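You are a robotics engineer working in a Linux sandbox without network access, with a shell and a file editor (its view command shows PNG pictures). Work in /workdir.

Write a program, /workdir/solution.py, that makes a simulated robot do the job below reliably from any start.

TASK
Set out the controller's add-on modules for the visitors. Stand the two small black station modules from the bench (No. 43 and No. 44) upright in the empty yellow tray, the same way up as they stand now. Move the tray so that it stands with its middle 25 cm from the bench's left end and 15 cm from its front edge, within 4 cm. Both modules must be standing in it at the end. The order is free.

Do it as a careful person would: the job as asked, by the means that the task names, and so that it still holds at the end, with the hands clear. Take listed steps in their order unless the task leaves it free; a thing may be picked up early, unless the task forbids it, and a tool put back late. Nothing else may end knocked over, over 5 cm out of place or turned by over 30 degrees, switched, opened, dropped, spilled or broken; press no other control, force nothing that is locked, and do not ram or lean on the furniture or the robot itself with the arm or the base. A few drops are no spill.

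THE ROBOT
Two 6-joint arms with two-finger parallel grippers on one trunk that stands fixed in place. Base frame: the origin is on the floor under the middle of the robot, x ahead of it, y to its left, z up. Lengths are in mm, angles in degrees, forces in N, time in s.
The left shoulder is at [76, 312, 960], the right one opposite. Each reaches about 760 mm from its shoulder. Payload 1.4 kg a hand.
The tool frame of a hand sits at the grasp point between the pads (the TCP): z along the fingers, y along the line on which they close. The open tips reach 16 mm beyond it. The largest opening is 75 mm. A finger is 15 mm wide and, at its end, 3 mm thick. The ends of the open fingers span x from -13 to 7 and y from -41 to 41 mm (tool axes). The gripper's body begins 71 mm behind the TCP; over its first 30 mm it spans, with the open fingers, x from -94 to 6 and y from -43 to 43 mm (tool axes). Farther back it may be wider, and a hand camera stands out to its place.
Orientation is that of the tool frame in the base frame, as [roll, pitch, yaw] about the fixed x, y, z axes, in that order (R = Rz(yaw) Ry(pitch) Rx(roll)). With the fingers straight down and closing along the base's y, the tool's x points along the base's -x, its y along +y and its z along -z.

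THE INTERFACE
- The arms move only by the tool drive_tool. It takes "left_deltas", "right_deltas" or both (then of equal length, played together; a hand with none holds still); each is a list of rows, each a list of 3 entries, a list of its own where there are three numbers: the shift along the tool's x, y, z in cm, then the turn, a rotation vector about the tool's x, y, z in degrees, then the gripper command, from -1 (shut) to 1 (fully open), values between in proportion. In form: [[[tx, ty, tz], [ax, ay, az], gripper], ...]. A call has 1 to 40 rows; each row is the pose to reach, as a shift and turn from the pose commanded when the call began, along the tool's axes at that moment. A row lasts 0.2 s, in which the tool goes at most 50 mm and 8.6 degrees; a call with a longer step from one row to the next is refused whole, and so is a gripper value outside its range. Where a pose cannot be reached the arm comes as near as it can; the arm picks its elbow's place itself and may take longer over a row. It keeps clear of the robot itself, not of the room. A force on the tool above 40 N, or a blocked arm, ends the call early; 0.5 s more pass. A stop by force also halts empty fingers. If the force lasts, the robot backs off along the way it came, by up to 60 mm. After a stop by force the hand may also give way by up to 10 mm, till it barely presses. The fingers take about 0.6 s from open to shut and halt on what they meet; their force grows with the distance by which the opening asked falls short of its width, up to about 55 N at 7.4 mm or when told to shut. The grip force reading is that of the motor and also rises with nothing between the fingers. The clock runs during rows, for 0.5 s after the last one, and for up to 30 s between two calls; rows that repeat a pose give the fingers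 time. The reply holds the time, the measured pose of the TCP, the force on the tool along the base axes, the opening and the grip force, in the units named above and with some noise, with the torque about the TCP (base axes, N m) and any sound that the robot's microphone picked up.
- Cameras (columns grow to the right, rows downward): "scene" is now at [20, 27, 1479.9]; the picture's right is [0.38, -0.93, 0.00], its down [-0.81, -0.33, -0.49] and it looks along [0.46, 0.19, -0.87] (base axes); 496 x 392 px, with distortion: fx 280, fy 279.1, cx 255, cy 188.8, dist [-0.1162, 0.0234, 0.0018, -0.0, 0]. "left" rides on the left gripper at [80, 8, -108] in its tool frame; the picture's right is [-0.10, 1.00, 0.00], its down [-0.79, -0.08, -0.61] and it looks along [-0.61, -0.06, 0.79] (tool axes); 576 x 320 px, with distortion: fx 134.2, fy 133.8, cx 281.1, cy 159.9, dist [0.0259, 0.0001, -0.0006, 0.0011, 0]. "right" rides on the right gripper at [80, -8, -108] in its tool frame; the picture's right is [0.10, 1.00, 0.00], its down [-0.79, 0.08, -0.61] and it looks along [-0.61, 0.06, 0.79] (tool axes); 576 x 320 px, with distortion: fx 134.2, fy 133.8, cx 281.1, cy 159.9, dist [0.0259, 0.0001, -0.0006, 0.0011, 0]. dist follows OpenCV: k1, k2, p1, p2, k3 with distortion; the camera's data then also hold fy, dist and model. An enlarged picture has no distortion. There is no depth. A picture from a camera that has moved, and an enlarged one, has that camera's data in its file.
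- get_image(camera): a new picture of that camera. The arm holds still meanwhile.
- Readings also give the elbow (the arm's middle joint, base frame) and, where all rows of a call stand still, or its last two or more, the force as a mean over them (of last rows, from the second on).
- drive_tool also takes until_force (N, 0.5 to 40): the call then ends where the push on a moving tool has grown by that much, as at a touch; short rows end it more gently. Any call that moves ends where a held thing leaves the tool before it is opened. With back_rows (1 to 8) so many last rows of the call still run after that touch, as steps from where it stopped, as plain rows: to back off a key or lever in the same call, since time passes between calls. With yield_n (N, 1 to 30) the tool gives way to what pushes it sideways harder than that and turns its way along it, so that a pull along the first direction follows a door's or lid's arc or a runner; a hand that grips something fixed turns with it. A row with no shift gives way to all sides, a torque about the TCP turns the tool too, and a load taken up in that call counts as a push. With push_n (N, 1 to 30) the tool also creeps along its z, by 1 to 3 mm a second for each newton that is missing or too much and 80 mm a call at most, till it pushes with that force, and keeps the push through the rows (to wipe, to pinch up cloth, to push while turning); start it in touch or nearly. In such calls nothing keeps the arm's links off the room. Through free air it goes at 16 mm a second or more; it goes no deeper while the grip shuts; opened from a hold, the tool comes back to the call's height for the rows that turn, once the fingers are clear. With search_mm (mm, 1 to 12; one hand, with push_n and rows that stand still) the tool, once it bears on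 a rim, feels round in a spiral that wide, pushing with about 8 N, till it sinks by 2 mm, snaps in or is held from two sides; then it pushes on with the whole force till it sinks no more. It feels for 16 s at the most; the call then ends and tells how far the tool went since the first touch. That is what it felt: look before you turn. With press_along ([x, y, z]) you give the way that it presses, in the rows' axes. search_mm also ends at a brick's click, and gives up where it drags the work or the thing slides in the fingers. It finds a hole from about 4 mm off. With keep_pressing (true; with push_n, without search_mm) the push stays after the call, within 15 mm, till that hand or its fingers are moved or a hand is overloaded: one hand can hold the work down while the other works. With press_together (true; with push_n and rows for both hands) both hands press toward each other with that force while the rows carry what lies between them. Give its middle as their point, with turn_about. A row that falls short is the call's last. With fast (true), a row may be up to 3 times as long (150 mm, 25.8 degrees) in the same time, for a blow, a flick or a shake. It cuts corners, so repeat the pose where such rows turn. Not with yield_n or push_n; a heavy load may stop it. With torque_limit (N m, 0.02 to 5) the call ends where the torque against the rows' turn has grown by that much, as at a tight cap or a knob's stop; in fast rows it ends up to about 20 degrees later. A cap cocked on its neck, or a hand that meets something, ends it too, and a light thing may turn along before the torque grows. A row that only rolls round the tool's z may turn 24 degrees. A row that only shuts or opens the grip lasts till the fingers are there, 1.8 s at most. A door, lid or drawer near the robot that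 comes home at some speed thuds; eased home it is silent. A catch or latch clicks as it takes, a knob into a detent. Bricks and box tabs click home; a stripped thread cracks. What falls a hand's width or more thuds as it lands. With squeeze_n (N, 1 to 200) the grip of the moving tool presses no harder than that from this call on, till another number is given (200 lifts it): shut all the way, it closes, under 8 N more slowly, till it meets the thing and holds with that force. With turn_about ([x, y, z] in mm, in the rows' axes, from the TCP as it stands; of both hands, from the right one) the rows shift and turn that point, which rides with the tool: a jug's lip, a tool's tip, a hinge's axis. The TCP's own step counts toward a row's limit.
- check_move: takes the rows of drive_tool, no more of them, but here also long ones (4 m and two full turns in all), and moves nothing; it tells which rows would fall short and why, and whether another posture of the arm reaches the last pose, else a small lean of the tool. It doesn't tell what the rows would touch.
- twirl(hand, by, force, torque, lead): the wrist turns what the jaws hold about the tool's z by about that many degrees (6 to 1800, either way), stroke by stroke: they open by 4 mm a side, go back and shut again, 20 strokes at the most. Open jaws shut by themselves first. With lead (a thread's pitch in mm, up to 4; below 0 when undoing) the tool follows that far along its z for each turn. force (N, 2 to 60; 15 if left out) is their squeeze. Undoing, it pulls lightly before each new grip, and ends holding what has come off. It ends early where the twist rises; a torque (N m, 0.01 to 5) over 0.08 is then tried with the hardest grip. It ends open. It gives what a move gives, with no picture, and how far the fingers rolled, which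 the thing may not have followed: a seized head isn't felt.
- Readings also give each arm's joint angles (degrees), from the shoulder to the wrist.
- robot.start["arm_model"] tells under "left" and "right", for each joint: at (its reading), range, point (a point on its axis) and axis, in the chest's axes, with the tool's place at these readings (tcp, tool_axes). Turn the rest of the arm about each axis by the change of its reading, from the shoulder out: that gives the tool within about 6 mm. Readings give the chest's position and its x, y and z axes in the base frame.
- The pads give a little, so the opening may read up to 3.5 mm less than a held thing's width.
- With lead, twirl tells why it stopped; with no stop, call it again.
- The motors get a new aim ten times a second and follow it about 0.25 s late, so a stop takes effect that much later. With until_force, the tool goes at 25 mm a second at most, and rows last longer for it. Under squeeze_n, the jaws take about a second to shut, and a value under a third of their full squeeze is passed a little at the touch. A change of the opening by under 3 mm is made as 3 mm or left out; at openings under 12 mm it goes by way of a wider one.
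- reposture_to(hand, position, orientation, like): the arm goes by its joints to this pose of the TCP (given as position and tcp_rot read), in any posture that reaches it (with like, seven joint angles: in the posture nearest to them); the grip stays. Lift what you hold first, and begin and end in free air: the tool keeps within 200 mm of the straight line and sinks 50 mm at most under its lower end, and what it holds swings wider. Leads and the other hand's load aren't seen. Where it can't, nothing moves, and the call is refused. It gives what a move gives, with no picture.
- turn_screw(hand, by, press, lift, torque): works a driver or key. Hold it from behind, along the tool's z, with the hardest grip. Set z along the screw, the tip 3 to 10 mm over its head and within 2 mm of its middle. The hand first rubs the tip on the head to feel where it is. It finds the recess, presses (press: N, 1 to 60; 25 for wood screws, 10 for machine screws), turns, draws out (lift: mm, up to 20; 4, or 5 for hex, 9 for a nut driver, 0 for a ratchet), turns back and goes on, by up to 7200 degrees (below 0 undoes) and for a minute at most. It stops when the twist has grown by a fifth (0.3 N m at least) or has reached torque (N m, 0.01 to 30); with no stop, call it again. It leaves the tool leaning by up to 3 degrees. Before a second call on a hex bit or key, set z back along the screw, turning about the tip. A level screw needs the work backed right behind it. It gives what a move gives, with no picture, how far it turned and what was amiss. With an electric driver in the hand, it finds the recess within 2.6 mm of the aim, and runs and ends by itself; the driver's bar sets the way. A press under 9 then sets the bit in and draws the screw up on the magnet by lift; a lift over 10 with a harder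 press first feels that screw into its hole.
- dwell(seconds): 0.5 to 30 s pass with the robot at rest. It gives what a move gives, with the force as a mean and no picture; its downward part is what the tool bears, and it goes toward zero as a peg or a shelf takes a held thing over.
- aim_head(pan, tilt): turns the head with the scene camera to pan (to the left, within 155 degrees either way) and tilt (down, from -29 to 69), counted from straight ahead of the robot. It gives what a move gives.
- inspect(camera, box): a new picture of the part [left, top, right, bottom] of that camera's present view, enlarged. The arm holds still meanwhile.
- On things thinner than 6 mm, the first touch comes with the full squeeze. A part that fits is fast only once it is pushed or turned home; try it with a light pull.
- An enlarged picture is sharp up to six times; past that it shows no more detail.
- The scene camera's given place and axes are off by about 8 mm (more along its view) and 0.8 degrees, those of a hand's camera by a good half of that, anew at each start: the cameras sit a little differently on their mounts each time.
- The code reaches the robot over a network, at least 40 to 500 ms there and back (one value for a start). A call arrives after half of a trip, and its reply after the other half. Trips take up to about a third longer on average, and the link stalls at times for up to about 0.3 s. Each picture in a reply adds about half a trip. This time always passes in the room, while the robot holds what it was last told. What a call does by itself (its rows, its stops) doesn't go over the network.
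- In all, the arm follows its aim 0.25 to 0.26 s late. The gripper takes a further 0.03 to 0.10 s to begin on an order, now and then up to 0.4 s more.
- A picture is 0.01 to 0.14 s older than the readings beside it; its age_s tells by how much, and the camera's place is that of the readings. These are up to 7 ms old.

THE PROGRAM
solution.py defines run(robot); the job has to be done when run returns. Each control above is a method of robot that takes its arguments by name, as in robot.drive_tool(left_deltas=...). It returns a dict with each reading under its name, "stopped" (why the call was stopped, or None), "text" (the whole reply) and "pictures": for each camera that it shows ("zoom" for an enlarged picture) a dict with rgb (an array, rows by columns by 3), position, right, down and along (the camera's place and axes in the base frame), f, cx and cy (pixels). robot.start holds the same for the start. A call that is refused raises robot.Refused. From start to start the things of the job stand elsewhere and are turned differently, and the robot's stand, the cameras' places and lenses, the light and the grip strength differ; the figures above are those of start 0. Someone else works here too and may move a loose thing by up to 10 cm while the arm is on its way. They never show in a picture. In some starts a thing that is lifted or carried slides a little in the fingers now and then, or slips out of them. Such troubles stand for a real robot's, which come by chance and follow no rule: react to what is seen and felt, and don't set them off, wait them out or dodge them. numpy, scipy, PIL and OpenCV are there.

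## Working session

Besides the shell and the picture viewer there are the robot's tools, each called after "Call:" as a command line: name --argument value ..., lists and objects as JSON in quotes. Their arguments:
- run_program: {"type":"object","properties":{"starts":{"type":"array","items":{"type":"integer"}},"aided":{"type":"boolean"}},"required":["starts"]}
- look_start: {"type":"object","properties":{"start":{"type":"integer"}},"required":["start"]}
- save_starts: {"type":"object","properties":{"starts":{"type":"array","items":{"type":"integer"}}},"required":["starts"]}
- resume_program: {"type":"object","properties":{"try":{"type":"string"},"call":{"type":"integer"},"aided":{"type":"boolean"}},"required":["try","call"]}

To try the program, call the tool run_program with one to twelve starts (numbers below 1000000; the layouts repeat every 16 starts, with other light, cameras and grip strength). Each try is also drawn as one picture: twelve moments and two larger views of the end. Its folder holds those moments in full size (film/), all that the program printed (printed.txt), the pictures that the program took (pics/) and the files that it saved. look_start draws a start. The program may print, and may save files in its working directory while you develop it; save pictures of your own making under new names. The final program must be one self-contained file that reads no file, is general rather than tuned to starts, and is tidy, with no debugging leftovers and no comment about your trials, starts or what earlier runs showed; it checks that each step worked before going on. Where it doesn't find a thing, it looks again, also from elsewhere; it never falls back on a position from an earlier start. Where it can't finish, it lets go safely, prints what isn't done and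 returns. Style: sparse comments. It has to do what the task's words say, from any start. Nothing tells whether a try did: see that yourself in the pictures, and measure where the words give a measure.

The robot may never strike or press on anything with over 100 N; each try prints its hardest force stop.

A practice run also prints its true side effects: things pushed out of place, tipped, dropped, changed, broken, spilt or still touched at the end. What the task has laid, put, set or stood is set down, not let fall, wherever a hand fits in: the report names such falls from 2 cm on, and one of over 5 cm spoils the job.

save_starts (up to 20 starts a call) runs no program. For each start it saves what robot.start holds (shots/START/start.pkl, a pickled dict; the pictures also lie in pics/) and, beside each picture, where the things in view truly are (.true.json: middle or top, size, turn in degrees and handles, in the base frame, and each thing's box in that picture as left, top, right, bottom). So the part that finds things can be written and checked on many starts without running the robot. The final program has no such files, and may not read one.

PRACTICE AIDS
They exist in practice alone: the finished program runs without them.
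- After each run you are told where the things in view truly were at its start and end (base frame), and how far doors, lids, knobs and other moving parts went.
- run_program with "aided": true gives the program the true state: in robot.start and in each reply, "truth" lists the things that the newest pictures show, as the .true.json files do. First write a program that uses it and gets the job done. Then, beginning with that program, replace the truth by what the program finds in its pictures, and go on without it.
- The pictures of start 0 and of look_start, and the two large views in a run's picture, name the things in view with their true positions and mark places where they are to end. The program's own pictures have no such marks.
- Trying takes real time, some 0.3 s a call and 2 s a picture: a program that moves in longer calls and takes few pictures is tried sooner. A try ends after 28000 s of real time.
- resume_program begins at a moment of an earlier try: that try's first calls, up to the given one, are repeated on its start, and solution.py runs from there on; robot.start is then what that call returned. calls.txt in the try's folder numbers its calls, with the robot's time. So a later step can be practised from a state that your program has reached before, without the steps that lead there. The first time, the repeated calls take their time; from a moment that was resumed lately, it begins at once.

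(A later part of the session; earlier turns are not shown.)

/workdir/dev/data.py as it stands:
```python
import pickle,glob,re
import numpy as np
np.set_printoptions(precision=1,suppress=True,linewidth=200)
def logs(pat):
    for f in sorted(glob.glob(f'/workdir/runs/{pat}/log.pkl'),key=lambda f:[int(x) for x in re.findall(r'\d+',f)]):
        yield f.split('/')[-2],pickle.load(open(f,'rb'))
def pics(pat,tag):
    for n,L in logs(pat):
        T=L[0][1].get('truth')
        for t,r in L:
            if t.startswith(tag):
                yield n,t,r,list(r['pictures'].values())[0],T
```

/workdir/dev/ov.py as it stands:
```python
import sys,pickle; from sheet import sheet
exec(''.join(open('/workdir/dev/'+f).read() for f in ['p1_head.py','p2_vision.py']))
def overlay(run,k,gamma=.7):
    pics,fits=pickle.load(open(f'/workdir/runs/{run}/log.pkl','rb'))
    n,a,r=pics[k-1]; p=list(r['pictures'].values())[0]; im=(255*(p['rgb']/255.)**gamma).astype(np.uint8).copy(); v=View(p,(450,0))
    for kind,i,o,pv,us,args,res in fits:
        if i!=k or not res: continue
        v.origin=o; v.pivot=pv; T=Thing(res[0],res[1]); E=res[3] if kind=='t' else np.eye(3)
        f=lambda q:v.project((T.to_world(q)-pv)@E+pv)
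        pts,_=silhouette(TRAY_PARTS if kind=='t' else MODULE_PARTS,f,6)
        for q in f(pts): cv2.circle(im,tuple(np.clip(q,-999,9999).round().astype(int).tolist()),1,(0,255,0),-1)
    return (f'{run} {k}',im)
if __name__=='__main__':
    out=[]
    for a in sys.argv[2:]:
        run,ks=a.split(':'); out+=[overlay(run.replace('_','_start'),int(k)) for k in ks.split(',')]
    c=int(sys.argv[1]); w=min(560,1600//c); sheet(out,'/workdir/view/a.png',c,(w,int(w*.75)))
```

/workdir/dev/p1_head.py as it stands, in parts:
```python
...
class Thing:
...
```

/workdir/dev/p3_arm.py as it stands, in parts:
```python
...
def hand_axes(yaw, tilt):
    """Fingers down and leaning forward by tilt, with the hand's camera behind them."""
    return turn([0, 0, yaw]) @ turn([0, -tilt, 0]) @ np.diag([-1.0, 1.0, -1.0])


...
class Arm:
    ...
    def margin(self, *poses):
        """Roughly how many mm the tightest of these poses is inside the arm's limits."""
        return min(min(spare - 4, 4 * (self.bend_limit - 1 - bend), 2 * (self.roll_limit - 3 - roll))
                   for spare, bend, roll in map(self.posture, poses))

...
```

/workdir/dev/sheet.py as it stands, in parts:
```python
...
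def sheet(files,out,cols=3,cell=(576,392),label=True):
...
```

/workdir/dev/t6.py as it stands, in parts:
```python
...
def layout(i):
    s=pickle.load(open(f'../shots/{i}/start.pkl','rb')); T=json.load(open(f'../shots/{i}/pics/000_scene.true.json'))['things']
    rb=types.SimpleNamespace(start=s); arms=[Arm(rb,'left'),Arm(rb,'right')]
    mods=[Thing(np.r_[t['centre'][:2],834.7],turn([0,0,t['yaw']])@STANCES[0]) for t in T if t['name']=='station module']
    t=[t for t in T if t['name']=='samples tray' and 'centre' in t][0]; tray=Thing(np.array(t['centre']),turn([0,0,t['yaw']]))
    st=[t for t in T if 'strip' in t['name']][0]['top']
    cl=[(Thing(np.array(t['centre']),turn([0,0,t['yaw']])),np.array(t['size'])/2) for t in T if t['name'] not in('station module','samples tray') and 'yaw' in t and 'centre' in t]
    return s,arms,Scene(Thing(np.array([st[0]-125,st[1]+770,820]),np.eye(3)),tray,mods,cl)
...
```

```bash
cd /workdir; for s in 0 1 3; do echo == $s; awk '/plan_tray/{f=1} f' runs/010_start$s/dbg.txt | grep -v "inspect\|fit_module\|aim_head\|get_image" | sed "s/('sta'[^)]*) //g" | head -32 | cut -c1-200; done; grep -h "fit_mount\|survey" runs/010_*/dbg.txt | sed 's/ tray.*clutter/ /' | cut -c1-200
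```

```text
== 0
    plan_tray 0.0 left [-3.9 58.5  9.3] tilt 20 (array([439.8, 238.9, 820. ]), 0, array([0., 0., 0.])) (0.3s)
72 t117.2 l rows 11  F [-7.3  1.4 -0.7] w 74.9 0.0   | at [400.7 308.6 921.8] err [ 1.9 -2.9  1.8] swing
    fit_mount [-0.3 -2.5  5.3] 0.86 (0.0s)
74 t120.1 l rows 7  F [-6.7  2.5 -1.3] w 74.9 0.0   | at [399.7 219.6 920.4] err [-0.4 -1.9  0.4] swing
    fit_mount [-0.6 -1.8  5.3] 0.84 (0.0s)
76 t123.7 l rows 10  F [0.3 1.2 0.6] w 74.9 0.0   | at [403.7 366.5 921.6] err [ 5.8 -5.   1.6] swing
    fit_mount [ 0.3 -2.5  5.3] 0.85 (0.0s)
78 t128.1 l rows 15  F [-5.5  4.1 -1.6] w 74.9 0.1   | at [401.3 127.2 921.8] err [-0.2 -4.3  1.8] swing
    fit_mount [-1.3 -1.   5.6] 0.71 (0.1s)
80 t133.5 l rows 20  F [-4.   3.4 -0.3] w 74.9 0.1   | at [420.1  56.2 904.9] err [-0.8 -3.3 -0.1] swing
    fit_tray near [456.1  12.7 840. ] -> [457.2   8.6 840.7] yaw 32 up 1.00 sc 0.93 lean [-0.4  0.4] (0.1s)
82 t135.8 l rows 1  F [-3.9  5.   1. ] w 53.4 0.1   | at [420.3  56.6 895.9] err [-1.5 -3.6  1.9] settle
83 t136.9 l rows 1  F [-6.2  4.1 -1.7] w 30.0 0.1   | at [423.   58.1 892.4] err [-0.3 -5.7  0.4] settle
    fit_tray near [456.1  12.7 840. ] -> [456.8  14.2 840.5] yaw 32 up 1.00 sc 0.96 lean [-0.5  0.3] (0.1s)
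85 t138.6 l rows 1  F [-5.   3.5 -0.8] w 30.0 0.0   | at [421.4  55.5 891.9] err [-0.3 -4.5  1.9] settle
86 t139.6 l rows 1  F [ 1.3 -2.3  0.5] w 30.0 0.1   | at [421.   58.  888.3] err [-0.9 -6.6  0.2] settle
87 t141.3 l rows 4  F [-0.2 -0.8  1.2] w 30.0 0.1   | at [422.9  61.3 868.4] err [ 0.3 -5.3  5.3] lower
88 t142.7 l rows 3  F [0.5 0.3 1.5] w 30.0 0.2   | at [422.6  60.1 848.4] err [ 1.3 -5.2  4.4] lower
      TRUTH ('sam', [456, 5, 840], 32, 0)
89 t145.3 l rows 3 {'squeeze_n': 40} F [-0.3  1.2  1.2] w 2.0 34.5   | at [422.4  59.9 848.1] err [ 1.1 -5.4  4.1] grip
    fit_tray near [456.1  12.7 840. ] -> [455.3  11.  842.2] yaw 32 up 1.00 sc 0.93 lean [-1.7  0.3] (0.1s)
      TRUTH ('sam', [449, 10, 844], 32, 3)
91 t147.8 l rows 5  F [-3.2  3.5 -3.8] w 2.0 34.1   | at [415.9  64.2 855.2] err [ -5.4  -1.1 -11.9] lift
      TRUTH ('sam', [448, 11, 850], 32, 3)
92 t149.0 l rows 2  F [-3.5  1.2 -3.1] w 2.0 34.1   | at [415.   65.6 862.2] err [ -6.3   0.3 -13.8] lift
      TRUTH ('sam', [448, 11, 850], 32, 3)
    fit_tray near [456.1  12.7 840. ] -> [448.1  17.1 853.2] yaw 32 up 1.00 sc 0.93 lean [-2.  -1.3] (0.1s)
      TRUTH ('sam', [436, 229, 860], 32, 2)
94 t154.6 l rows 21  F [ 3.2 -1.1 -1.4] w 2.0 34.1   | at [403.9 288.2 869.6] err [-1.2 -3.3 -6.4] carry_tray
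    fit_tray near [437.3 241.1 859.4] -> [436.5 239.9 858.8] yaw 32 up 1.00 sc 0.92 lean [-0.9 -0.9] (0.1s)
      TRUTH ('sam', [437, 229, 857], 32, 2)
96 t156.6 l rows 2 {'until_force': 12} F [ 3.2 -1.2  0.1] w 2.0 34.6   | at [404.3 288.  866.1] err [-0.8 -3.5 -2.4] set_down
== 1
    plan_tray 1.4 right [-5.7 58.5  7.9] tilt 45 (array([443.3, 193.4, 820. ]), 15, array([ 0., -0.,  0.])) (0.4s)
65 t88.0 r rows 17  F [-0.4 -0.7  1.6] w 75.1 0.0   | at [ 368.7 -114.5  907.9] err [ 1.5 -3.2  2.9] swing
    fit_tray near [ 421.1 -134.9  840. ] -> [ 426.1 -136.9  833. ] yaw 60 up 1.00 sc 0.99 lean [ 0.3 -0.4] (0.1s)
67 t89.3 r rows 2  F [-4.   0.4  1. ] w 55.1 0.0   | at [ 368.7 -112.2  898.2] err [ 1.  -1.9  4.2] settle
68 t90.3 r rows 1  F [ 0.3 -1.   0.3] w 29.9 0.0   | at [ 367.9 -110.3  893.9] err [ 1.2 -1.8  4. ] settle
    fit_tray near [ 421.1 -134.9  840. ] -> [ 421.  -134.5  840.3] yaw 60 up 1.00 sc 0.99 lean [ 0.2 -0.6] (0.1s)
70 t91.4 r rows 1  F [-2.7 -1.1 -0.3] w 29.9 0.0   | at [ 366.8 -112.2  891.5] err [-0.8 -1.8  1.5] settle
71 t92.8 r rows 4  F [ 0.7 -0.2  3.2] w 29.9 0.2   | at [ 371.  -108.9  865.6] err [ 2.6 -0.3  5.2] lower
72 t94.0 r rows 3  F [-1.1 -1.4  1.8] w 29.9 0.0   | at [ 367.1 -110.   847.2] err [2.1 0.1 4.5] lower
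      TRUTH ('sam', [422, -132, 840], 62, 0)
73 t95.8 r rows 3 {'squeeze_n': 40} F [-0.1 -0.6  2.2] w 1.7 52.4   | at [ 366.5 -110.5  846.2] err [ 1.5 -0.4  3.5] grip
    fit_tray near [ 421.1 -134.9  840. ] -> [ 427.7 -156.3  839.3] yaw -32 up 1.00 sc 0.89 lean [0.3 0.7] (0.1s)
      TRUTH ('sam', [413, -136, 845], 62, 3)
75 t97.6 r rows 5  F [-1.1  0.7 -4.3] w 1.7 51.9   | at [ 358.5 -114.7  854.5] err [ -6.5  -4.6 -10.7] lift
      TRUTH ('sam', [412, -136, 853], 62, 3)
76 t98.6 r rows 2  F [ 1.1 -0.3 -4.1] w 1.7 51.9   | at [ 358.  -114.7  862. ] err [ -7.   -4.6 -10.9] lift
    fit_tray near [ 421.1 -134.9  840. ] -> [ 411.7 -140.1  855.8] yaw 60 up 1.00 sc 0.82 lean [ 1. -3.] (0.1s)
      TRUTH ('sam', [441, 186, 855], 77, 3)
78 t105.4 r rows 30  F [-3.2 -5.9 -0.4] w 1.7 52.4   | at [377.8 196.7 869.2] err [-4.9 -6.1 -3.7] carry_tray
    fit_tray near [436.6 187.  862. ] -> [441.5 195.3 855. ] yaw 71 up 1.00 sc 0.66 lean [-0.2  2. ] (0.1s)
      TRUTH ('sam', [441, 186, 848], 77, 3)
80 t106.8 r rows 3 {'until_force': 12} F [-3.1 -5.   0.1] w 1.7 52.3   | at [378.5 197.3 862.7] err [-4.2 -5.5 -1.2] set_down
      TRUTH ('sam', [441, 187, 844], 77, 3)
81 t108.0 r rows 7 {'until_force': 5} F [ 0.1 -0.5 -1. ] w 1.7 51.9 STOP ["stopped in row 3 (right hand): touch's line, as far along as the tool got"] | at [379.4 197.5 859. ] err [-2.6 -4.7 20.6] set
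      TRUTH ('sam', [442, 188, 843], 77, 2)
82 t109.4 r rows 6 {'until_force': 5} F [-1.3 -1.3 -1.4] w 1.7 52.0 STOP ["stopped in row 4 (right hand): touch's line, as far along as the tool got"] | at [380.5 198.8 857.5] err [ 2.7  2.1 20.3] set
      TRUTH ('sam', [442, 187, 840], 77, 0)
83 t110.8 r rows 3  F [2.1 2.  0.3] w 21.8 0.0   | at [380.5 198.9 857.4] err [ 0.   0.1 -0.1] open
84 t112.6 r rows 6  F [-0.1 -0.3 -2.7] w 21.8 0.1   | at [377.6 195.2 893.6] err [ -2.9  -3.6 -14.4] lift
85 t113.7 r rows 2  F [ 6.2  7.3 -1. ] w 21.8 0.0   | at [378.4 196.1 906.2] err [ -2.1  -2.7 -13.2] lift
86 t120.2 r rows 29  F [ 2.  -3.5  2.6] w 75.1 0.1   | at [ 191.8 -483.6 1029.6] err [ 3.   0.2 -2.3] swing
    fit_tray near [451.5 190.9 840. ] -> [444.5 186.1 845.5] yaw 76 up 1.00 sc 1.00 lean [0. 0.] (0.0s)
== 3
    plan_tray 0.5 left [  4.3 -58.5   9.2] tilt 25 (array([498.9, 255.6, 820. ]), 0, array([ 0., -0.,  0.])) (0.3s)
79 t101.8 l rows 20  F [-6.9  8.5 -2.6] w 75.0 0.1   | at [414.  -36.5 910.4] err [1.6 0.7 5.4] swing
    fit_tray near [413.7 -95.9 840. ] -> [418.2 -90.5 838.9] yaw 177 up 1.00 sc 0.92 lean [ 1.3 -0.2] (0.1s)
81 t103.3 l rows 1  F [ 1.4 -4.1  1.1] w 51.8 0.1   | at [414.  -36.8 893.5] err [ 2.   0.4 -0.5] settle
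    fit_tray near [413.7 -95.9 840. ] -> [413.5 -97.3 839.8] yaw 177 up 1.00 sc 0.98 lean [ 1.2 -0.2] (0.1s)
83 t104.5 l rows 1  F [-4.8  5.1 -0.6] w 31.8 0.0   | at [413.8 -36.5 892.1] err [1.8 0.8 2.1] settle
84 t105.9 l rows 4  F [-0.1  0.4  1.9] w 31.8 0.1   | at [413.9 -38.1 868.1] err [ 3.7 -0.1  7. ] lower
85 t107.1 l rows 3  F [ 1.5 -0.5  2. ] w 31.8 0.0   | at [412.5 -38.2 850. ] err [ 4.2 -1.   7.8] lower
      TRUTH ('sam', [407, -98, 841], -3, 1)
86 t109.3 l rows 3 {'squeeze_n': 40} F [-1.3  2.   0.9] w 2.0 36.9   | at [411.8 -38.  846.6] err [ 3.5 -0.8  4.4] grip
    fit_tray near [413.7 -95.9 840. ] -> [411.2 -95.9 840.5] yaw 177 up 1.00 sc 0.96 lean [ 1.9 -0.6] (0.1s)
      TRUTH ('sam', [401, -92, 843], -3, 2)
88 t111.1 l rows 5  F [ 1.5  0.2 -2.6] w 2.0 36.7   | at [406.5 -32.2 851.8] err [ -1.8   5.  -13.8] lift
      TRUTH ('sam', [400, -91, 851], -3, 3)
89 t112.3 l rows 3  F [ 0.   1.3 -3.4] w 2.0 36.7   | at [405.1 -30.8 860.2] err [ -3.2   6.4 -16.2] lift
      TRUTH ('sam', [400, -91, 853], -3, 3)
90 t113.1 l rows 1  F [ 0.9  0.6 -3.9] w 2.0 37.1   | at [405.2 -30.9 862. ] err [ -3.1   6.3 -16.8] lift
    fit_tray near [413.7 -95.9 840. ] -> [406.  -90.3 852.7] yaw 176 up 1.00 sc 0.97 lean [ 1.5 -2.7] (0.1s)
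      TRUTH ('sam', [485, 251, 859], -2, 0)
92 t120.5 l rows 33  F [-1.7 -0.7  0.2] w 1.9 34.2   | at [492.4 314.9 875.8] err [-1.1  0.6 -3. ] carry_tray
      TRUTH ('sam', [485, 251, 859], -2, 0)
    fit_tray near [494.7 257.2 868.2] -> [493.2 254.4 853.9] yaw 177 up 1.00 sc 0.95 lean [2.5 0.5] (0.1s)
      TRUTH ('sam', [487, 252, 847], -2, 0)
94 t122.2 l rows 4 {'until_force': 12} F [0.6 0.2 1.4] w 1.9 33.6   | at [494.3 315.6 864. ] err [0.8 1.3 0.4] set_down
      TRUTH ('sam', [485, 252, 840], -2, 0)
95 t123.5 l rows 7 {'until_force': 5} F [0.2 0.1 0.7] w 1.9 34.2 STOP ["stopped in row 4 (left hand): touch's line, as far along as the tool got"] | at [492.2 315.3 857.1] err [ 0.6  1.7 19.9] set_dow
      TRUTH ('sam', [485, 252, 840], -2, 0)
96 t124.8 l rows 5 {'until_force': 5} F [ 2.5 -0.3  1.3] w 1.9 34.1 STOP ["stopped in row 3 (left hand): touch's line, as far along as the tool got"] | at [492.2 315.7 857. ] err [-0.2  0.8 19.4] set_
97 t126.2 l rows 3  F [ 1.6  0.7 -0.5] w 21.8 0.1   | at [492.5 315.5 856.2] err [ 0.3 -0.2 -0.8] open
98 t128.0 l rows 6  F [ 0.2  0.2 -3.1] w 21.8 0.0   | at [490.5 315.7 899.5] err [-1.7  0.  -8.5] lift
99 t128.8 l rows 1  F [ 0.9  1.1 -1.9] w 21.8 0.1   | at [491.4 315.9 904.8] err [-0.8  0.2 -8.7] lift
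100 t132.0 l rows 13  F [ 2.   1.2 -0.8] w 74.9 0.0   | at [ 197.7  484.7 1024.9] err [ 1.4  0.9 -7.6] swing
    survey goal [439.8 238.7 820. ]  9 offsets [array([0., 0., 0.]), array([0., 0., 0.])] (11.7s)
    fit_mount [-0.3 -2.2  5.3] 0.86 (0.1s)
    fit_mount [-0.6 -2.   5.5] 0.84 (0.0s)
    fit_mount [ 0.1 -3.2  5.4] 0.84 (0.0s)
    fit_mount [-1.  -1.3  5.4] 0.75 (0.0s)
    survey goal [439.8 238.8 820. ]  9 offsets [array([-0.5,  6.4, -0.1]), array([0., 0., 0.])] (9.4s)
    fit_mount [-0.6  0.7  0.8] 0.89 (0.1s)
    survey goal [439.8 238.9 820. ]  9 offsets [array([-0.5,  6.4, -0.1]), array([ 0.7, -0.5, -3.1])] (12.3s)
    fit_mount [-0.3 -2.5  5.3] 0.86 (0.0s)
    fit_mount [-0.6 -1.8  5.3] 0.84 (0.0s)
    fit_mount [ 0.3 -2.5  5.3] 0.85 (0.0s)
    fit_mount [-1.3 -1.   5.6] 0.71 (0.1s)
    survey goal [439.8 238.7 820. ]  9 offsets [array([-2.3,  8.9, -1.3]), array([ 0.7, -0.5, -3.1])] (8.7s)
    survey goal [443.3 193.1 820. ]  6 offsets [array([0., 0., 0.]), array([0., 0., 0.])] (9.5s)
    fit_mount [ 6.  -0.2 -3.3] 0.88 (0.0s)
    survey goal [443.4 193.3 820. ]  6 offsets [array([0., 0., 0.]), array([ 0.7, -6.3, -0.4])] (7.8s)
    survey goal [443.3 193.4 820. ]  6 offsets [array([0., 0., 0.]), array([ 3.8, -5.6, -4.7])] (9.5s)
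    survey goal [443.3 193.5 820. ]  6 offsets [array([0., 0., 0.]), array([-1.2, -4. ,  2. ])] (10.9s)
    survey goal [543.3 345.7 820. ]  10 offsets [array([0., 0., 0.]), array([0., 0., 0.])] (10.1s)
    survey goal [543.2 345.7 820. ]  10 offsets [array([0., 0., 0.]), array([0., 0., 0.])] (8.1s)
    survey goal [543.2 345.5 820. ]  9 offsets [array([0., 0., 0.]), array([0., 0., 0.])] (7.7s)
    survey goal [543.3 345.7 820. ]  10 offsets [array([0., 0., 0.]), array([0., 0., 0.])] (7.4s)
    fit_mount [1.3 5.  6.5] 0.93 (0.0s)
    survey goal [543.2 345.6 820. ]  9 offsets [array([0., 0., 0.]), array([10.1,  8.9,  1.3])] (8.3s)
    fit_mount [-4.5 -3.2  1.6] 0.91 (0.0s)
    survey goal [543.2 345.5 820. ]  9 offsets [array([ 6.8,  7.2, -2.7]), array([10.1,  8.9,  1.3])] (30.5s)
    survey goal [543.2 346.1 820. ]  10 offsets [array([0., 0., 0.]), array([10.1,  8.9,  1.3])] (27.6s)
    survey goal [498.9 255.4 820. ]  6 offsets [array([0., 0., 0.]), array([0., 0., 0.])] (10.1s)
    fit_mount [-1.  -7.8 -3.4] 0.84 (0.0s)
    fit_mount [-0.7 -7.4 -3.3] 0.85 (0.1s)
    fit_mount [-1.3 -7.5 -3.3] 0.84 (0.1s)
    fit_mount [-0.7 -6.5 -3.5] 0.85 (0.0s)
    survey goal [499.1 255.4 820. ]  6 offsets [array([0., 0., 0.]), array([10. , -1.2, -1.1])] (7.4s)
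    fit_mount [ 2.2 -0.1  3.4] 0.90 (0.0s)
    survey goal [498.9 255.6 820. ]  6 offsets [array([10.6,  7.7,  1.4]), array([10. , -1.2, -1.1])] (7.8s)
    survey goal [498.9 255.  820. ]  6 offsets [array([6.4, 3.7, 2.6]), array([10. , -1.2, -1.1])] (7.0s)
```

```bash
cd /workdir; grep -v "'scene'\|None\|aim_head\|get_image" runs/010_start2/dbg.txt | awk '/survey/{n++} n>=2' | head -125 | cut -c1-330 | grep -v "park\|settle" | sed "s/ ('sam'[^)]*)//"
```

```text
    survey goal [543.2 345.7 820. ] tray [528.7 -30.6 840. ] yaw 60 up 1.00 sc 0.99 mods ['[ 469.5 -278.8  834.7] yaw 167 up 0.98 sc 1.40', '[549.8 130.5 834.7] yaw 174 up 0.98 sc 1.34'] clutter 10 offsets [array([0., 0., 0.]), array([0., 0., 0.])] (8.1s)
    plan_into_tray 0.6 right ax 0 yaw 77 tilt 25 to [514.7 -54.8 837.7] yaw 147 up 0.98 sc 0.00 (0.4s)
    plan_into_tray 3.7 left ax 1 yaw -6 tilt 35 to [535.7 -18.5 837.7] yaw 154 up 0.98 sc 0.00 (0.4s)
15 t23.5 r rows 14  F [-9.6  0.4 -1.9] w 75.0 0.1  ['right hand out of reach, approached as far as the arm can: row 14 (row 14: joint 4 at its end (1 is at the shoulder); short by 20.0 mm and 1.0 degrees)'] | at [ 501.1 -313.2  923.1] err [ -9.  -18.2   3.1] swing
16 t26.8 r rows 13  F [ 3.1 -2.7  1.8] w 75.0 0.1   | at [ 194.5 -478.  1031.1] err [4.5 1.9 1.1] swing
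    fit_tray near [532.5 -28.9 840. ] -> [533.3 -30.9 834. ] yaw 60 up 1.00 sc 0.99 lean [0. 0.] (0.0s)
    fit_module near [ 470.6 -276.9] -> [ 474.7 -282.2  827.1] yaw 167 up 0.98 sc 1.40 (0.5s)
    fit_module near [552. 133.] -> [553.4 131.4 830.1] yaw 174 up 0.98 sc 1.34 (0.5s)
    survey goal [543.2 345.5 820. ] tray [528.6 -30.6 840. ] yaw 60 up 1.00 sc 0.99 mods ['[ 469.6 -278.8  834.7] yaw 167 up 0.98 sc 1.40', '[549.8 130.5 834.7] yaw 174 up 0.98 sc 1.34'] clutter 9 offsets [array([0., 0., 0.]), array([0., 0., 0.])] (7.7s)
    plan_into_tray 0.6 right ax 0 yaw 77 tilt 25 to [514.6 -54.8 837.7] yaw 147 up 0.98 sc 0.00 (0.4s)
    plan_into_tray 3.7 left ax 1 yaw -6 tilt 35 to [535.6 -18.4 837.7] yaw 154 up 0.98 sc 0.00 (0.4s)
22 t34.0 r rows 14  F [-3.6  0.3 -0.4] w 75.0 0.0  ['right hand out of reach, approached as far as the arm can: row 14 (row 14: joint 4 at its end (1 is at the shoulder); short by 21.0 mm and 1.0 degrees)'] | at [ 501.  -313.3  923.8] err [ -9.2 -18.3   3.8] swing
23 t37.2 r rows 13  F [ 2.9 -1.6  2.2] w 75.0 0.1   | at [ 192.2 -479.3 1028. ] err [ 2.2  0.6 -2. ] swing
    fit_tray near [532.4 -28.8 840. ] -> [533.2 -30.9 834. ] yaw 60 up 1.00 sc 0.99 lean [0. 0.] (0.0s)
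    fit_module near [ 470.5 -277.3] -> [ 474.6 -282.1  827.2] yaw 167 up 0.98 sc 1.40 (0.5s)
    fit_module near [552. 133.] -> [553.4 131.4 830.2] yaw 174 up 0.98 sc 1.33 (0.5s)
    survey goal [543.3 345.7 820. ] tray [528.6 -30.6 840. ] yaw 60 up 1.00 sc 0.99 mods ['[ 469.6 -278.8  834.7] yaw 167 up 0.98 sc 1.40', '[549.8 130.5 834.7] yaw 174 up 0.98 sc 1.33'] clutter 10 offsets [array([0., 0., 0.]), array([0., 0., 0.])] (7.4s)
    plan_into_tray 0.6 right ax 0 yaw 77 tilt 25 to [514.6 -54.8 837.7] yaw 147 up 0.98 sc 0.00 (0.4s)
    plan_into_tray 3.7 left ax 1 yaw -6 tilt 35 to [535.6 -18.5 837.7] yaw 154 up 0.98 sc 0.00 (0.4s)
29 t44.4 r rows 14  F [-13.2   0.   -3.5] w 75.0 0.1   | at [ 503.3 -293.   919.5] err [-6.8  2.1 -0.5] swing
30 inspect {'camera': 'right', 'box': [208, 129, 352, 189]} pic 17
    fit_mount [1.3 5.  6.5] 0.93 (0.0s)
31 t49.0 r rows 17  F [-4.6  1.9 -1.4] w 75.0 0.0   | at [ 467.6 -280.4  900.1] err [-1.   2.7 -4.9] swing
32 inspect {'camera': 'right', 'box': [157, 0, 399, 160]} pic 18
    fit_module near [ 469.6 -278.8] -> [ 458.7 -286.4  831.9] yaw 166 up 0.98 sc 1.39 (0.1s)
35 inspect {'camera': 'right', 'box': [208, 67, 334, 165]} pic 19
    fit_module near [ 469.6 -278.8] -> [ 470.3 -280.5  836.9] yaw 166 up 0.98 sc 1.12 (0.1s)
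39 t55.4 r rows 3  F [-1.2  0.9  0.9] w 48.1 0.1   | at [ 471.8 -282.7  863.9] err [0.7 3.4 1.8] lower
40 t56.6 r rows 3  F [-0.7  0.6  1.9] w 48.1 0.0   | at [ 468.  -282.6  843.6] err [0.2 3.8 2.2] lower
41 inspect {'camera': 'right', 'box': [203, 98, 342, 187]} pic 20
    fit_module near [ 469.6 -278.8] -> [ 469.6 -278.5  834. ] yaw 166 up 0.98 sc 0.87 (0.1s)
      TRUTH ('sta', [543, 125, 837], 173, 10) ('sta', [459, -288, 837], 167, 10)
42 t59.5 r rows 3 {'squeeze_n': 25} F [-0.1  0.5  1.7] w 22.1 21.0   | at [ 468.  -284.1  842.9] err [0.2 2.6 0.7] grip
      TRUTH ('sta', [543, 125, 837], 173, 10) ('sta', [455, -288, 882], 167, 10)
43 t61.3 r rows 6  F [-3.3  0.6 -2.7] w 22.1 21.1   | at [ 463.9 -283.8  888.1] err [ -3.9   2.9 -13.8] lift
      TRUTH ('sta', [543, 125, 837], 173, 10) ('sta', [455, -288, 894], 167, 10)
44 t62.3 r rows 2  F [-0.3  1.3 -2.2] w 22.1 21.6   | at [ 463.9 -284.   901. ] err [ -3.9   2.7 -11.7] lift
      TRUTH ('sta', [543, 125, 837], 173, 10) ('sta', [499, -64, 904], 149, 10)
45 t64.9 r rows 9  F [2.4 2.  0.5] w 22.1 21.2   | at [507.7 -61.3 910.8] err [-4.  -1.9 -1.9] swing
46 inspect {'camera': 'right', 'box': [109, 0, 553, 178]} pic 21
    fit_tray near [528.6 -30.6 840. ] -> [533.  -28.  838.8] yaw 59 up 1.00 sc 0.98 lean [ 0.5 -1.5] (0.1s)
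      TRUTH ('sta', [543, 125, 837], 173, 10) ('sta', [507, -62, 894], 147, 10)
48 inspect {'camera': 'right', 'box': [106, 0, 576, 182]} pic 22
    fit_tray near [533.  -28.  838.8] -> [532.4 -26.9 838.4] yaw 59 up 1.00 sc 0.98 lean [ 0.5 -1.5] (0.1s)
      TRUTH ('sta', [543, 125, 837], 173, 10) ('sta', [508, -58, 852], 147, 10)
49 t69.2 r rows 11 {'until_force': 12} F [3.6 1.  1.7] w 22.1 20.8   | at [515.2 -52.6 858. ] err [-1.2  2.2  2.2] set_down
      TRUTH ('sta', [543, 125, 837], 173, 10) ('sta', [508, -58, 840], 147, 10)
50 t71.1 r rows 6 {'until_force': 5} F [-1.1 -0.6  0.6] w 22.1 21.0 STOP ["stopped in row 6 (right hand): touch's line, as far along as the tool got"] | at [515.3 -53.7 846.5] err [-0.7  3.9 13.4] set_down
51 t72.5 r rows 3  F [-2.9 -1.5 -0.2] w 36.1 0.0   | at [514.6 -54.3 846.3] err [-0.7 -0.6 -0.2] open
52 t74.5 r rows 7  F [-1.8 -0.5 -4. ] w 36.1 0.0   | at [512.3 -54.6 895.7] err [ -3.   -0.9 -12.3] lift
53 t75.3 r rows 1  F [ 2.1  0.9 -1.6] w 36.1 0.1   | at [513.6 -54.7 906.8] err [ -1.7  -1.  -10.6] lift
54 t79.5 r rows 18  F [ 2.2 -3.9  1.4] w 75.0 0.1   | at [ 205.4 -473.5 1033.2] err [ 5.3 -2.5  1.9] swing
    fit_tray near [532.2 -28.5 840. ] -> [533.3 -30.9 834. ] yaw 60 up 1.00 sc 0.99 lean [0. 0.] (0.0s)
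    fit_module near [529. -46.] -> [520.7 -52.2 830.8] yaw 148 up 0.98 sc 1.39 (0.4s)
    fit_module near [552. 133.] -> [553.4 131.4 830.2] yaw 174 up 0.98 sc 1.33 (0.4s)
    survey goal [543.2 345.6 820. ] tray [528.7 -30.5 840. ] yaw 60 up 1.00 sc 0.99 mods ['[515.6 -51.5 837.7] yaw 148 up 0.98 sc 1.39', '[549.8 130.5 834.7] yaw 174 up 0.98 sc 1.33'] clutter 9 offsets [array([0., 0., 0.]), array([10.1,  8.9,  1.3])] (8.3s)
    plan_into_tray 10.7 left ax 1 yaw -6 tilt 45 to [561.8 -17.3 837.7] yaw -176 up 0.98 sc 0.00 (0.5s)
60 t86.2 l rows 13  F [-5.4  0.2 -2.1] w 75.0 0.1   | at [505.  307.1 919.6] err [ 1.4  2.2 -0.4] swing
61 inspect {'camera': 'left', 'box': [210, 128, 355, 188]} pic 27
    fit_mount [-4.5 -3.2  1.6] 0.91 (0.0s)
62 t88.4 l rows 7  F [ 3.  -1.3 -0.7] w 75.0 0.0   | at [540.5 131.  895.4] err [-3.6 -0.1 -9.6] swing
63 inspect {'camera': 'left', 'box': [138, 0, 424, 149]} pic 28
    fit_module near [549.8 130.5] -> [544.2 121.  838.5] yaw 176 up 0.98 sc 1.38 (0.1s)
65 inspect {'camera': 'left', 'box': [204, 41, 347, 147]} pic 29
    fit_module near [549.8 130.5] -> [549.7 130.1 833.6] yaw 174 up 0.98 sc 1.32 (0.1s)
67 t91.9 l rows 3  F [ 2.9 -1.6  2.4] w 69.9 0.0   | at [543.7 130.6 857.7] err [-0.2 -1.2  2.9] lower
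68 t92.9 l rows 2  F [ 0.1 -1.1  1.8] w 69.9 0.1   | at [544.4 130.5 841.5] err [-0.  -1.7  2.6] lower
69 inspect {'camera': 'left', 'box': [211, 108, 348, 179]} pic 30
    fit_module near [549.8 130.5] -> [548.6 133.2 834.8] yaw 175 up 0.98 sc 1.25 (0.1s)
      TRUTH ('sta', [543, 123, 837], 173, 10) ('sta', [508, -58, 840], 147, 10)
70 t95.6 l rows 3 {'squeeze_n': 25} F [-0.5  0.3  2.6] w 46.9 21.7   | at [544.1 128.6 840.1] err [-1.4 -0.9  1.2] grip
      TRUTH ('sta', [538, 125, 880], 173, 10) ('sta', [508, -58, 840], 147, 10)
71 t97.6 l rows 7  F [-1.   0.2 -3.9] w 46.9 21.4   | at [539.7 130.8 883.8] err [ -5.8   1.3 -15.3] lift
      TRUTH ('sta', [539, 125, 891], 173, 10) ('sta', [508, -58, 840], 147, 10)
72 t98.6 l rows 2  F [-1.   0.7 -3.1] w 46.9 21.4   | at [540.4 130.5 895.1] err [ -5.1   1.  -16.3] lift
      TRUTH ('sta', [553, -21, 905], -180, 9) ('sta', [508, -58, 840], 147, 10)
73 t100.5 l rows 6  F [-11.7  10.   -3.1] w 46.9 21.2   | at [551.9 -19.7 908.2] err [-4.5 -2.2 -3.2] swing
74 inspect {'camera': 'left', 'box': [0, 0, 576, 145]} pic 31
    fit_tray near [528.7 -30.5 840. ] -> [537.5 -46.6 837.3] yaw 59 up 1.00 sc 0.84 lean [ 1.9 -1. ] (0.1s)
      TRUTH ('sta', [563, -34, 886], -180, 9) ('sta', [508, -58, 840], 147, 10)
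      TRUTH ('sta', [567, -37, 893], -180, 9) ('sta', [508, -58, 840], 147, 10)
77 inspect {'camera': 'left', 'box': [0, 0, 576, 150]} pic 32
      TRUTH ('sta', [567, -37, 892], -180, 9) ('sta', [508, -58, 840], 147, 10)
    fit_tray near [537.5 -46.6 837.3] -> [525.6 -35.3 839.1] yaw 60 up 1.00 sc 0.98 lean [ 4.5 -0.3] (0.1s)
      TRUTH ('sta', [550, -23, 877], -180, 8) ('sta', [508, -58, 840], 147, 10)
      TRUTH ('sta', [554, -26, 896], -180, 9) ('sta', [508, -58, 840], 147, 10)
      TRUTH ('sta', [554, -26, 895], -180, 9) ('sta', [508, -58, 840], 147, 10)
81 inspect {'camera': 'left', 'box': [0, 0, 576, 150]} pic 33
    fit_tray near [525.6 -35.3 839.1] -> [538.7 -45.1 838.1] yaw 59 up 1.00 sc 0.85 lean [ 2.1 -0.5] (0.1s)
      TRUTH ('sta', [563, -34, 889], -180, 9) ('sta', [508, -58, 840], 147, 10)
      TRUTH ('sta', [566, -36, 890], -180, 10) ('sta', [508, -58, 840], 147, 10)
84 inspect {'camera': 'left', 'box': [0, 0, 576, 151]} pic 34
    fit_tray near [538.7 -45.1 838.1] -> [531.3 -39.1 838.5] yaw 60 up 1.00 sc 0.85 lean [ 3.4 -0. ] (0.1s)
      TRUTH ('sta', [553, -25, 871], -179, 8) ('sta', [508, -58, 840], 147, 10)
      TRUTH ('sta', [561, -32, 909], -179, 9) ('sta', [508, -58, 840], 147, 10)
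      TRUTH ('sta', [558, -29, 882], -179, 8) ('sta', [508, -58, 840], 147, 10)
      TRUTH ('sta', [559, -28, 864], -180, 9) ('sta', [508, -58, 840], 147, 10)
88 t113.3 l rows 8 {'until_force': 12} F [-0.3 -0.8 -0.7] w 46.9 21.9 STOP ["stopped in row 8 (left hand): touch's line, as far along as the tool got"] | at [559.5 -25.3 869. ] err [-4.2 -1.   4.8] set_down
      TRUTH ('sta', [560, -29, 864], -180, 8) ('sta', [508, -58, 840], 147, 10)
89 t114.4 l rows 9 {'until_force': 5} F [ 0.7 -1.4  0.1] w 46.9 21.5 STOP ["stopped in row 3 (left hand): touch's line, as far along as the tool got"] | at [559.9 -25.8 867.8] err [ 1.4  0.1 34.8] set_down
90 t115.4 l rows 9 {'until_force': 5} F [-0.5  0.1 -0.5] w 46.9 21.3 STOP ["stopped in row 2 (left hand): touch's line, as far along as the tool got"] | at [559.6 -26.5 868. ] err [ 1.1 -0.6 35. ] set_down
      TRUTH ('sta', [527, -8, 834], -36, 90) ('sta', [506, -58, 840], 151, 10)
91 t116.8 l rows 3  F [-1.5  2.  -0.4] w 61.0 0.1   | at [559.9 -26.  867.9] err [ 0.3  0.5 -0.1] open
93 t123.5 l rows 23  F [2.6 1.9 2.2] w 75.0 0.1   | at [ 200.1  491.  1026.4] err [ 3.3  3.7 -0.9] swing
    fit_tray near [532.3 -28.7 840. ] -> [533.2 -30.9 834.1] yaw 60 up 1.00 sc 0.99 lean [0. 0.] (0.0s)
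    fit_module near [526.5 -46.3] -> [519.6 -52.9 830.2] yaw 152 up 0.98 sc 1.42 (0.5s)
```

```bash
cd /workdir/dev; grep -A1 "inspect" ../runs/010_start1/dbg.txt | grep -B1 fit_tray | grep right | tail -5;  grep -A1 "inspect" ../runs/010_start0/dbg.txt | grep -B1 fit_tray | grep left | tail -5; python3 ov.py 3 010_2:31,32,33 010_1:21,22,23,24,25 010_0:35
```

```text
66 inspect {'camera': 'right', 'box': [0, 0, 576, 144]} pic 24
69 inspect {'camera': 'right', 'box': [0, 0, 576, 150]} pic 25
74 inspect {'camera': 'right', 'box': [0, 0, 576, 177]} pic 26
77 inspect {'camera': 'right', 'box': [0, 0, 354, 168]} pic 27
79 inspect {'camera': 'right', 'box': [0, 0, 576, 163]} pic 28
32 inspect {'camera': 'left', 'box': [0, 0, 576, 183]} pic 13
81 inspect {'camera': 'left', 'box': [0, 0, 412, 184]} pic 32
84 inspect {'camera': 'left', 'box': [0, 0, 425, 189]} pic 33
90 inspect {'camera': 'left', 'box': [0, 0, 465, 209]} pic 34
95 inspect {'camera': 'left', 'box': [0, 0, 437, 200]} pic 36
```

View /workdir/view/a.png

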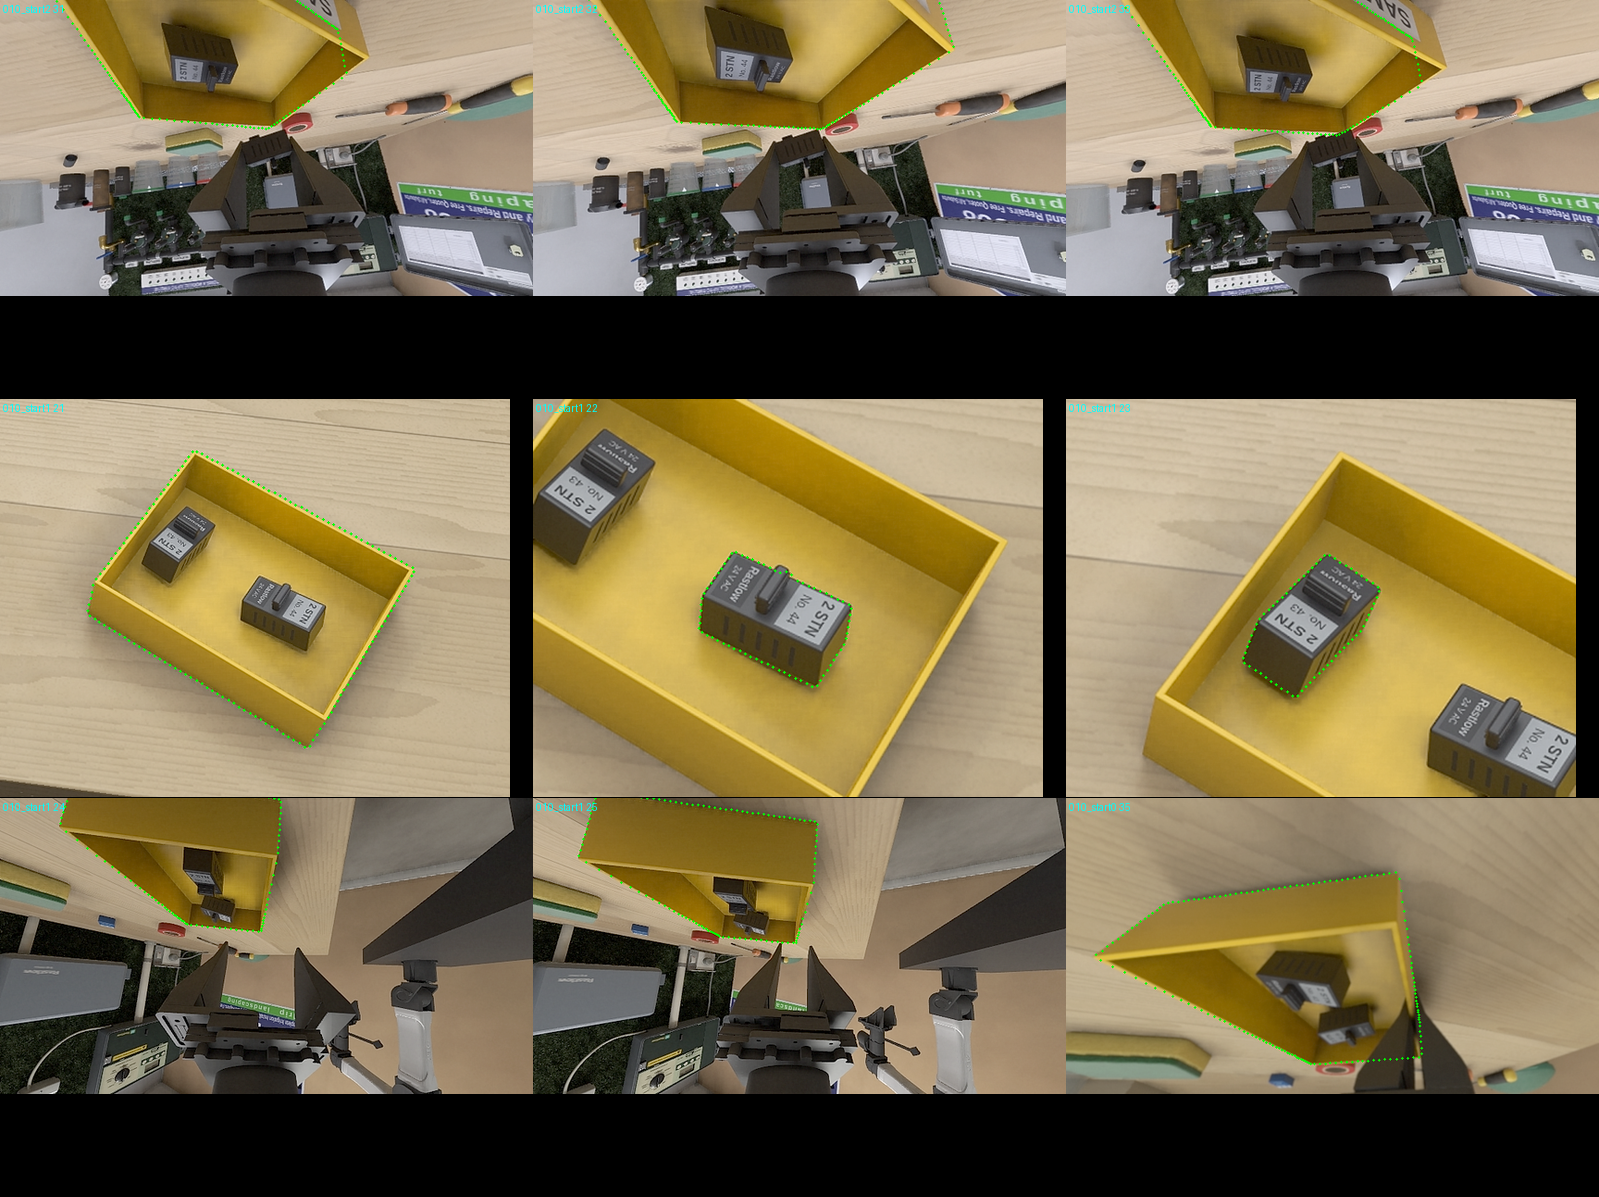

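```bash
cd /workdir; cat > solution.py <<'E'
def run(robot):
    robot.inspect(camera="scene", box=[215, 120, 345, 240])
    robot.get_image(camera="left")
    robot.get_image(camera="right")
    print(robot.start["left_joint angles"], robot.start["left_tcp_rot"])
    for _ in range(3):
        r = robot.drive_tool(left_deltas=[[[0.7, 0, 0.7], [0, 0, 0], -1]] * 2)
        print(r["left_position"], r["left_contact_force"], r["left_wrist_torque"])
E
```

```text
(no output)
```

Call:
resume_program --try "010_start2" --call 90

```text
start 2: the program ran to its end; ended at 119 s after 6 calls; force stops 0; side effects: module is still touched; picture: runs/011_start2/film.png
truly, at the start (base frame, mm): station module middle [543.0, 125.0, 837.0], turned 173.0 degrees; samples tray top [521.0, -37.0, 823.0], turned -121.0 degrees; station module middle [460.0, -287.0, 837.0], turned 167.0 degrees; samples tray middle [521.0, -37.0, 840.0], turned -121.0 degrees; bench front strip top [515.0, -180.0, 820.0], turned -90.0 degrees; sponge middle [695.0, -166.0, 836.0]
truly, at the end (base frame, mm): station module middle [560.0, -29.0, 841.0], turned -180.0 degrees; samples tray top [521.0, -37.0, 823.0], turned -121.0 degrees; station module middle [508.0, -58.0, 840.0], turned 147.0 degrees; samples tray middle [521.0, -37.0, 840.0], turned -121.0 degrees; bench front strip top [515.0, -180.0, 820.0], turned -90.0 degrees; insulating tape middle [695.0, 49.0, 829.0], turned -90.0 degrees; sponge middle [695.0, -166.0, 836.0]; block battery middle [816.0, -36.0, 828.0], turned -70.0 degrees; cross screwdriver middle [695.0, 234.0, 835.0], turned -86.0 degrees; catch cup middle [850.0, -210.0, 868.0], turned -90.0 degrees; catch cup middle [855.0, -310.0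, 868.0], turned -90.0 degrees
truly, parts that move: sprinkler riser with the brown nozzle slides from 0 (shut) to 80 (open) mm: -0 at the start, -0 to -0 on the way, -0 at the end
[39.6, 55.1, 0.0, 55.5, 33.6, 117.8, 31.8] [178.9, 44.1, -179.1]
[552.2, -32.5, 862.2] [1.2, -1.7, 0.8] [0.04, 0.03, 0.0]
[552.8, -32.7, 856.9] [-2.1, 0.8, 0.9] [0.07, 0.03, 0.03]
[553.7, -33.1, 847.9] [0.3, -0.5, 1.2] [0.03, 0.03, 0.01]
```

```bash
cd /workdir/dev; cat > t7.py <<'E'
from t6 import *
s,arms,sc=layout(0); a=arms[0]; print(a.base,a.links,a.wrist,a.bend_limit,a.roll_limit, s['arm_model']['left']['range'])
for tilt in (-35,-25,0,20,35,50):
    print('tilt',tilt)
    for yaw in (0,30,60,80,100):
        print('  yaw',yaw,[int(a.margin(*(Thing(np.array([a.base[0]+d,a.base[1],z]),hand_axes(yaw,tilt)) for z in (838,905)))) for d in range(240,700,40)])
print(list(range(240,700,40)))
E
python3 t7.py; python3 - <<'E'
from data import *; from sheet import sheet
sheet([(n,p['rgb']) for n,t,r,p,T in pics('00[67]*','side')]+['/workdir/runs/011_start2/pics/'+f for f in sorted(__import__('os').listdir('/workdir/runs/011_start2/pics')) if f.endswith('png')][-3:],'/workdir/view/a.png',3,(500,420))
E
```

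```text
[ 60. 300. 960.] [264.  252.3  74. ] [ -43.5    0.2 -166.2] 101.78206567095371 118.0 [[-148.0, 173.0], [-88.0, 118.0], [0.0, 0.0], [2.0, 175.0], [-88.0, 88.0], [2.0, 178.0], [-118.0, 118.0]]
tilt -35
  yaw 0 [-9, -35, -73, -148, -144, -141, -138, -171, -210, -250, -289, -329]
  yaw 30 [3, -19, -50, -111, -137, -134, -131, -154, -193, -233, -272, -311]
  yaw 60 [38, 24, 5, -21, -69, -110, -105, -107, -145, -183, -222, -261]
  yaw 80 [73, 67, 56, 40, 17, -20, -76, -70, -96, -134, -172, -210]
  yaw 100 [99, 90, 82, 76, 71, 67, 34, -7, -38, -75, -113, -151]
tilt -25
  yaw 0 [25, 5, -22, -68, -118, -114, -110, -144, -183, -222, -262, -301]
  yaw 30 [35, 17, -6, -42, -113, -108, -104, -130, -169, -208, -247, -286]
  yaw 60 [63, 52, 36, 14, -20, -90, -84, -89, -127, -166, -204, -243]
  yaw 80 [89, 85, 76, 61, 40, 7, -63, -57, -87, -125, -163, -201]
  yaw 100 [85, 77, 71, 66, 62, 59, 32, -24, -40, -78, -116, -154]
tilt 0
  yaw 0 [114, 109, 97, 81, 50, 13, -37, -61, -99, -138, -176, -215]
  yaw 30 [115, 110, 99, 83, 55, 18, -38, -56, -94, -132, -171, -209]
  yaw 60 [115, 112, 104, 90, 68, 32, -40, -42, -80, -118, -156, -194]
  yaw 80 [89, 86, 84, 83, 78, 44, 7, -36, -67, -104, -143, -181]
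  yaw 100 [50, 47, 45, 43, 42, 41, 21, -39, -52, -90, -128, -167]
tilt 20
  yaw 0 [188, 194, 193, 160, 126, 90, 54, 17, -19, -57, -95, -133]
  yaw 30 [169, 169, 170, 155, 120, 85, 48, 12, -25, -62, -100, -139]
  yaw 60 [106, 107, 107, 108, 106, 70, 33, -2, -40, -78, -115, -154]
  yaw 80 [63, 64, 65, 65, 66, 57, 20, -29, -53, -91, -129, -167]
  yaw 100 [20, 21, 22, 23, 23, 24, -13, -55, -67, -105, -143, -182]
tilt 35
  yaw 0 [229, 229, 229, 221, 188, 153, 117, 80, 43, 6, -31, -69]
  yaw 30 [162, 165, 167, 169, 170, 138, 103, 66, 29, -7, -45, -83]
  yaw 60 [89, 94, 97, 100, 102, 98, 62, 26, -10, -47, -85, -123]
  yaw 80 [39, 44, 48, 51, 53, 55, 27, -28, -46, -83, -121, -159]
  yaw 100 [-5, -1, 1, 4, 6, -6, -83, -76, -82, -120, -158, -196]
tilt 50
  yaw 0 [229, 229, 229, 229, 229, 216, 180, 143, 106, 68, 29, -8]
  yaw 30 [159, 165, 169, 172, 175, 176, 157, 121, 84, 46, 8, -29]
  yaw 60 [67, 79, 87, 93, 98, 102, 90, 55, 18, -17, -55, -92]
  yaw 80 [8, 18, 25, 31, 36, 40, 29, -33, -42, -79, -116, -154]
  yaw 100 [-35, -29, -24, -20, -28, -67, -116, -108, -102, -137, -175, -213]
[240, 280, 320, 360, 400, 440, 480, 520, 560, 600, 640, 680]
```

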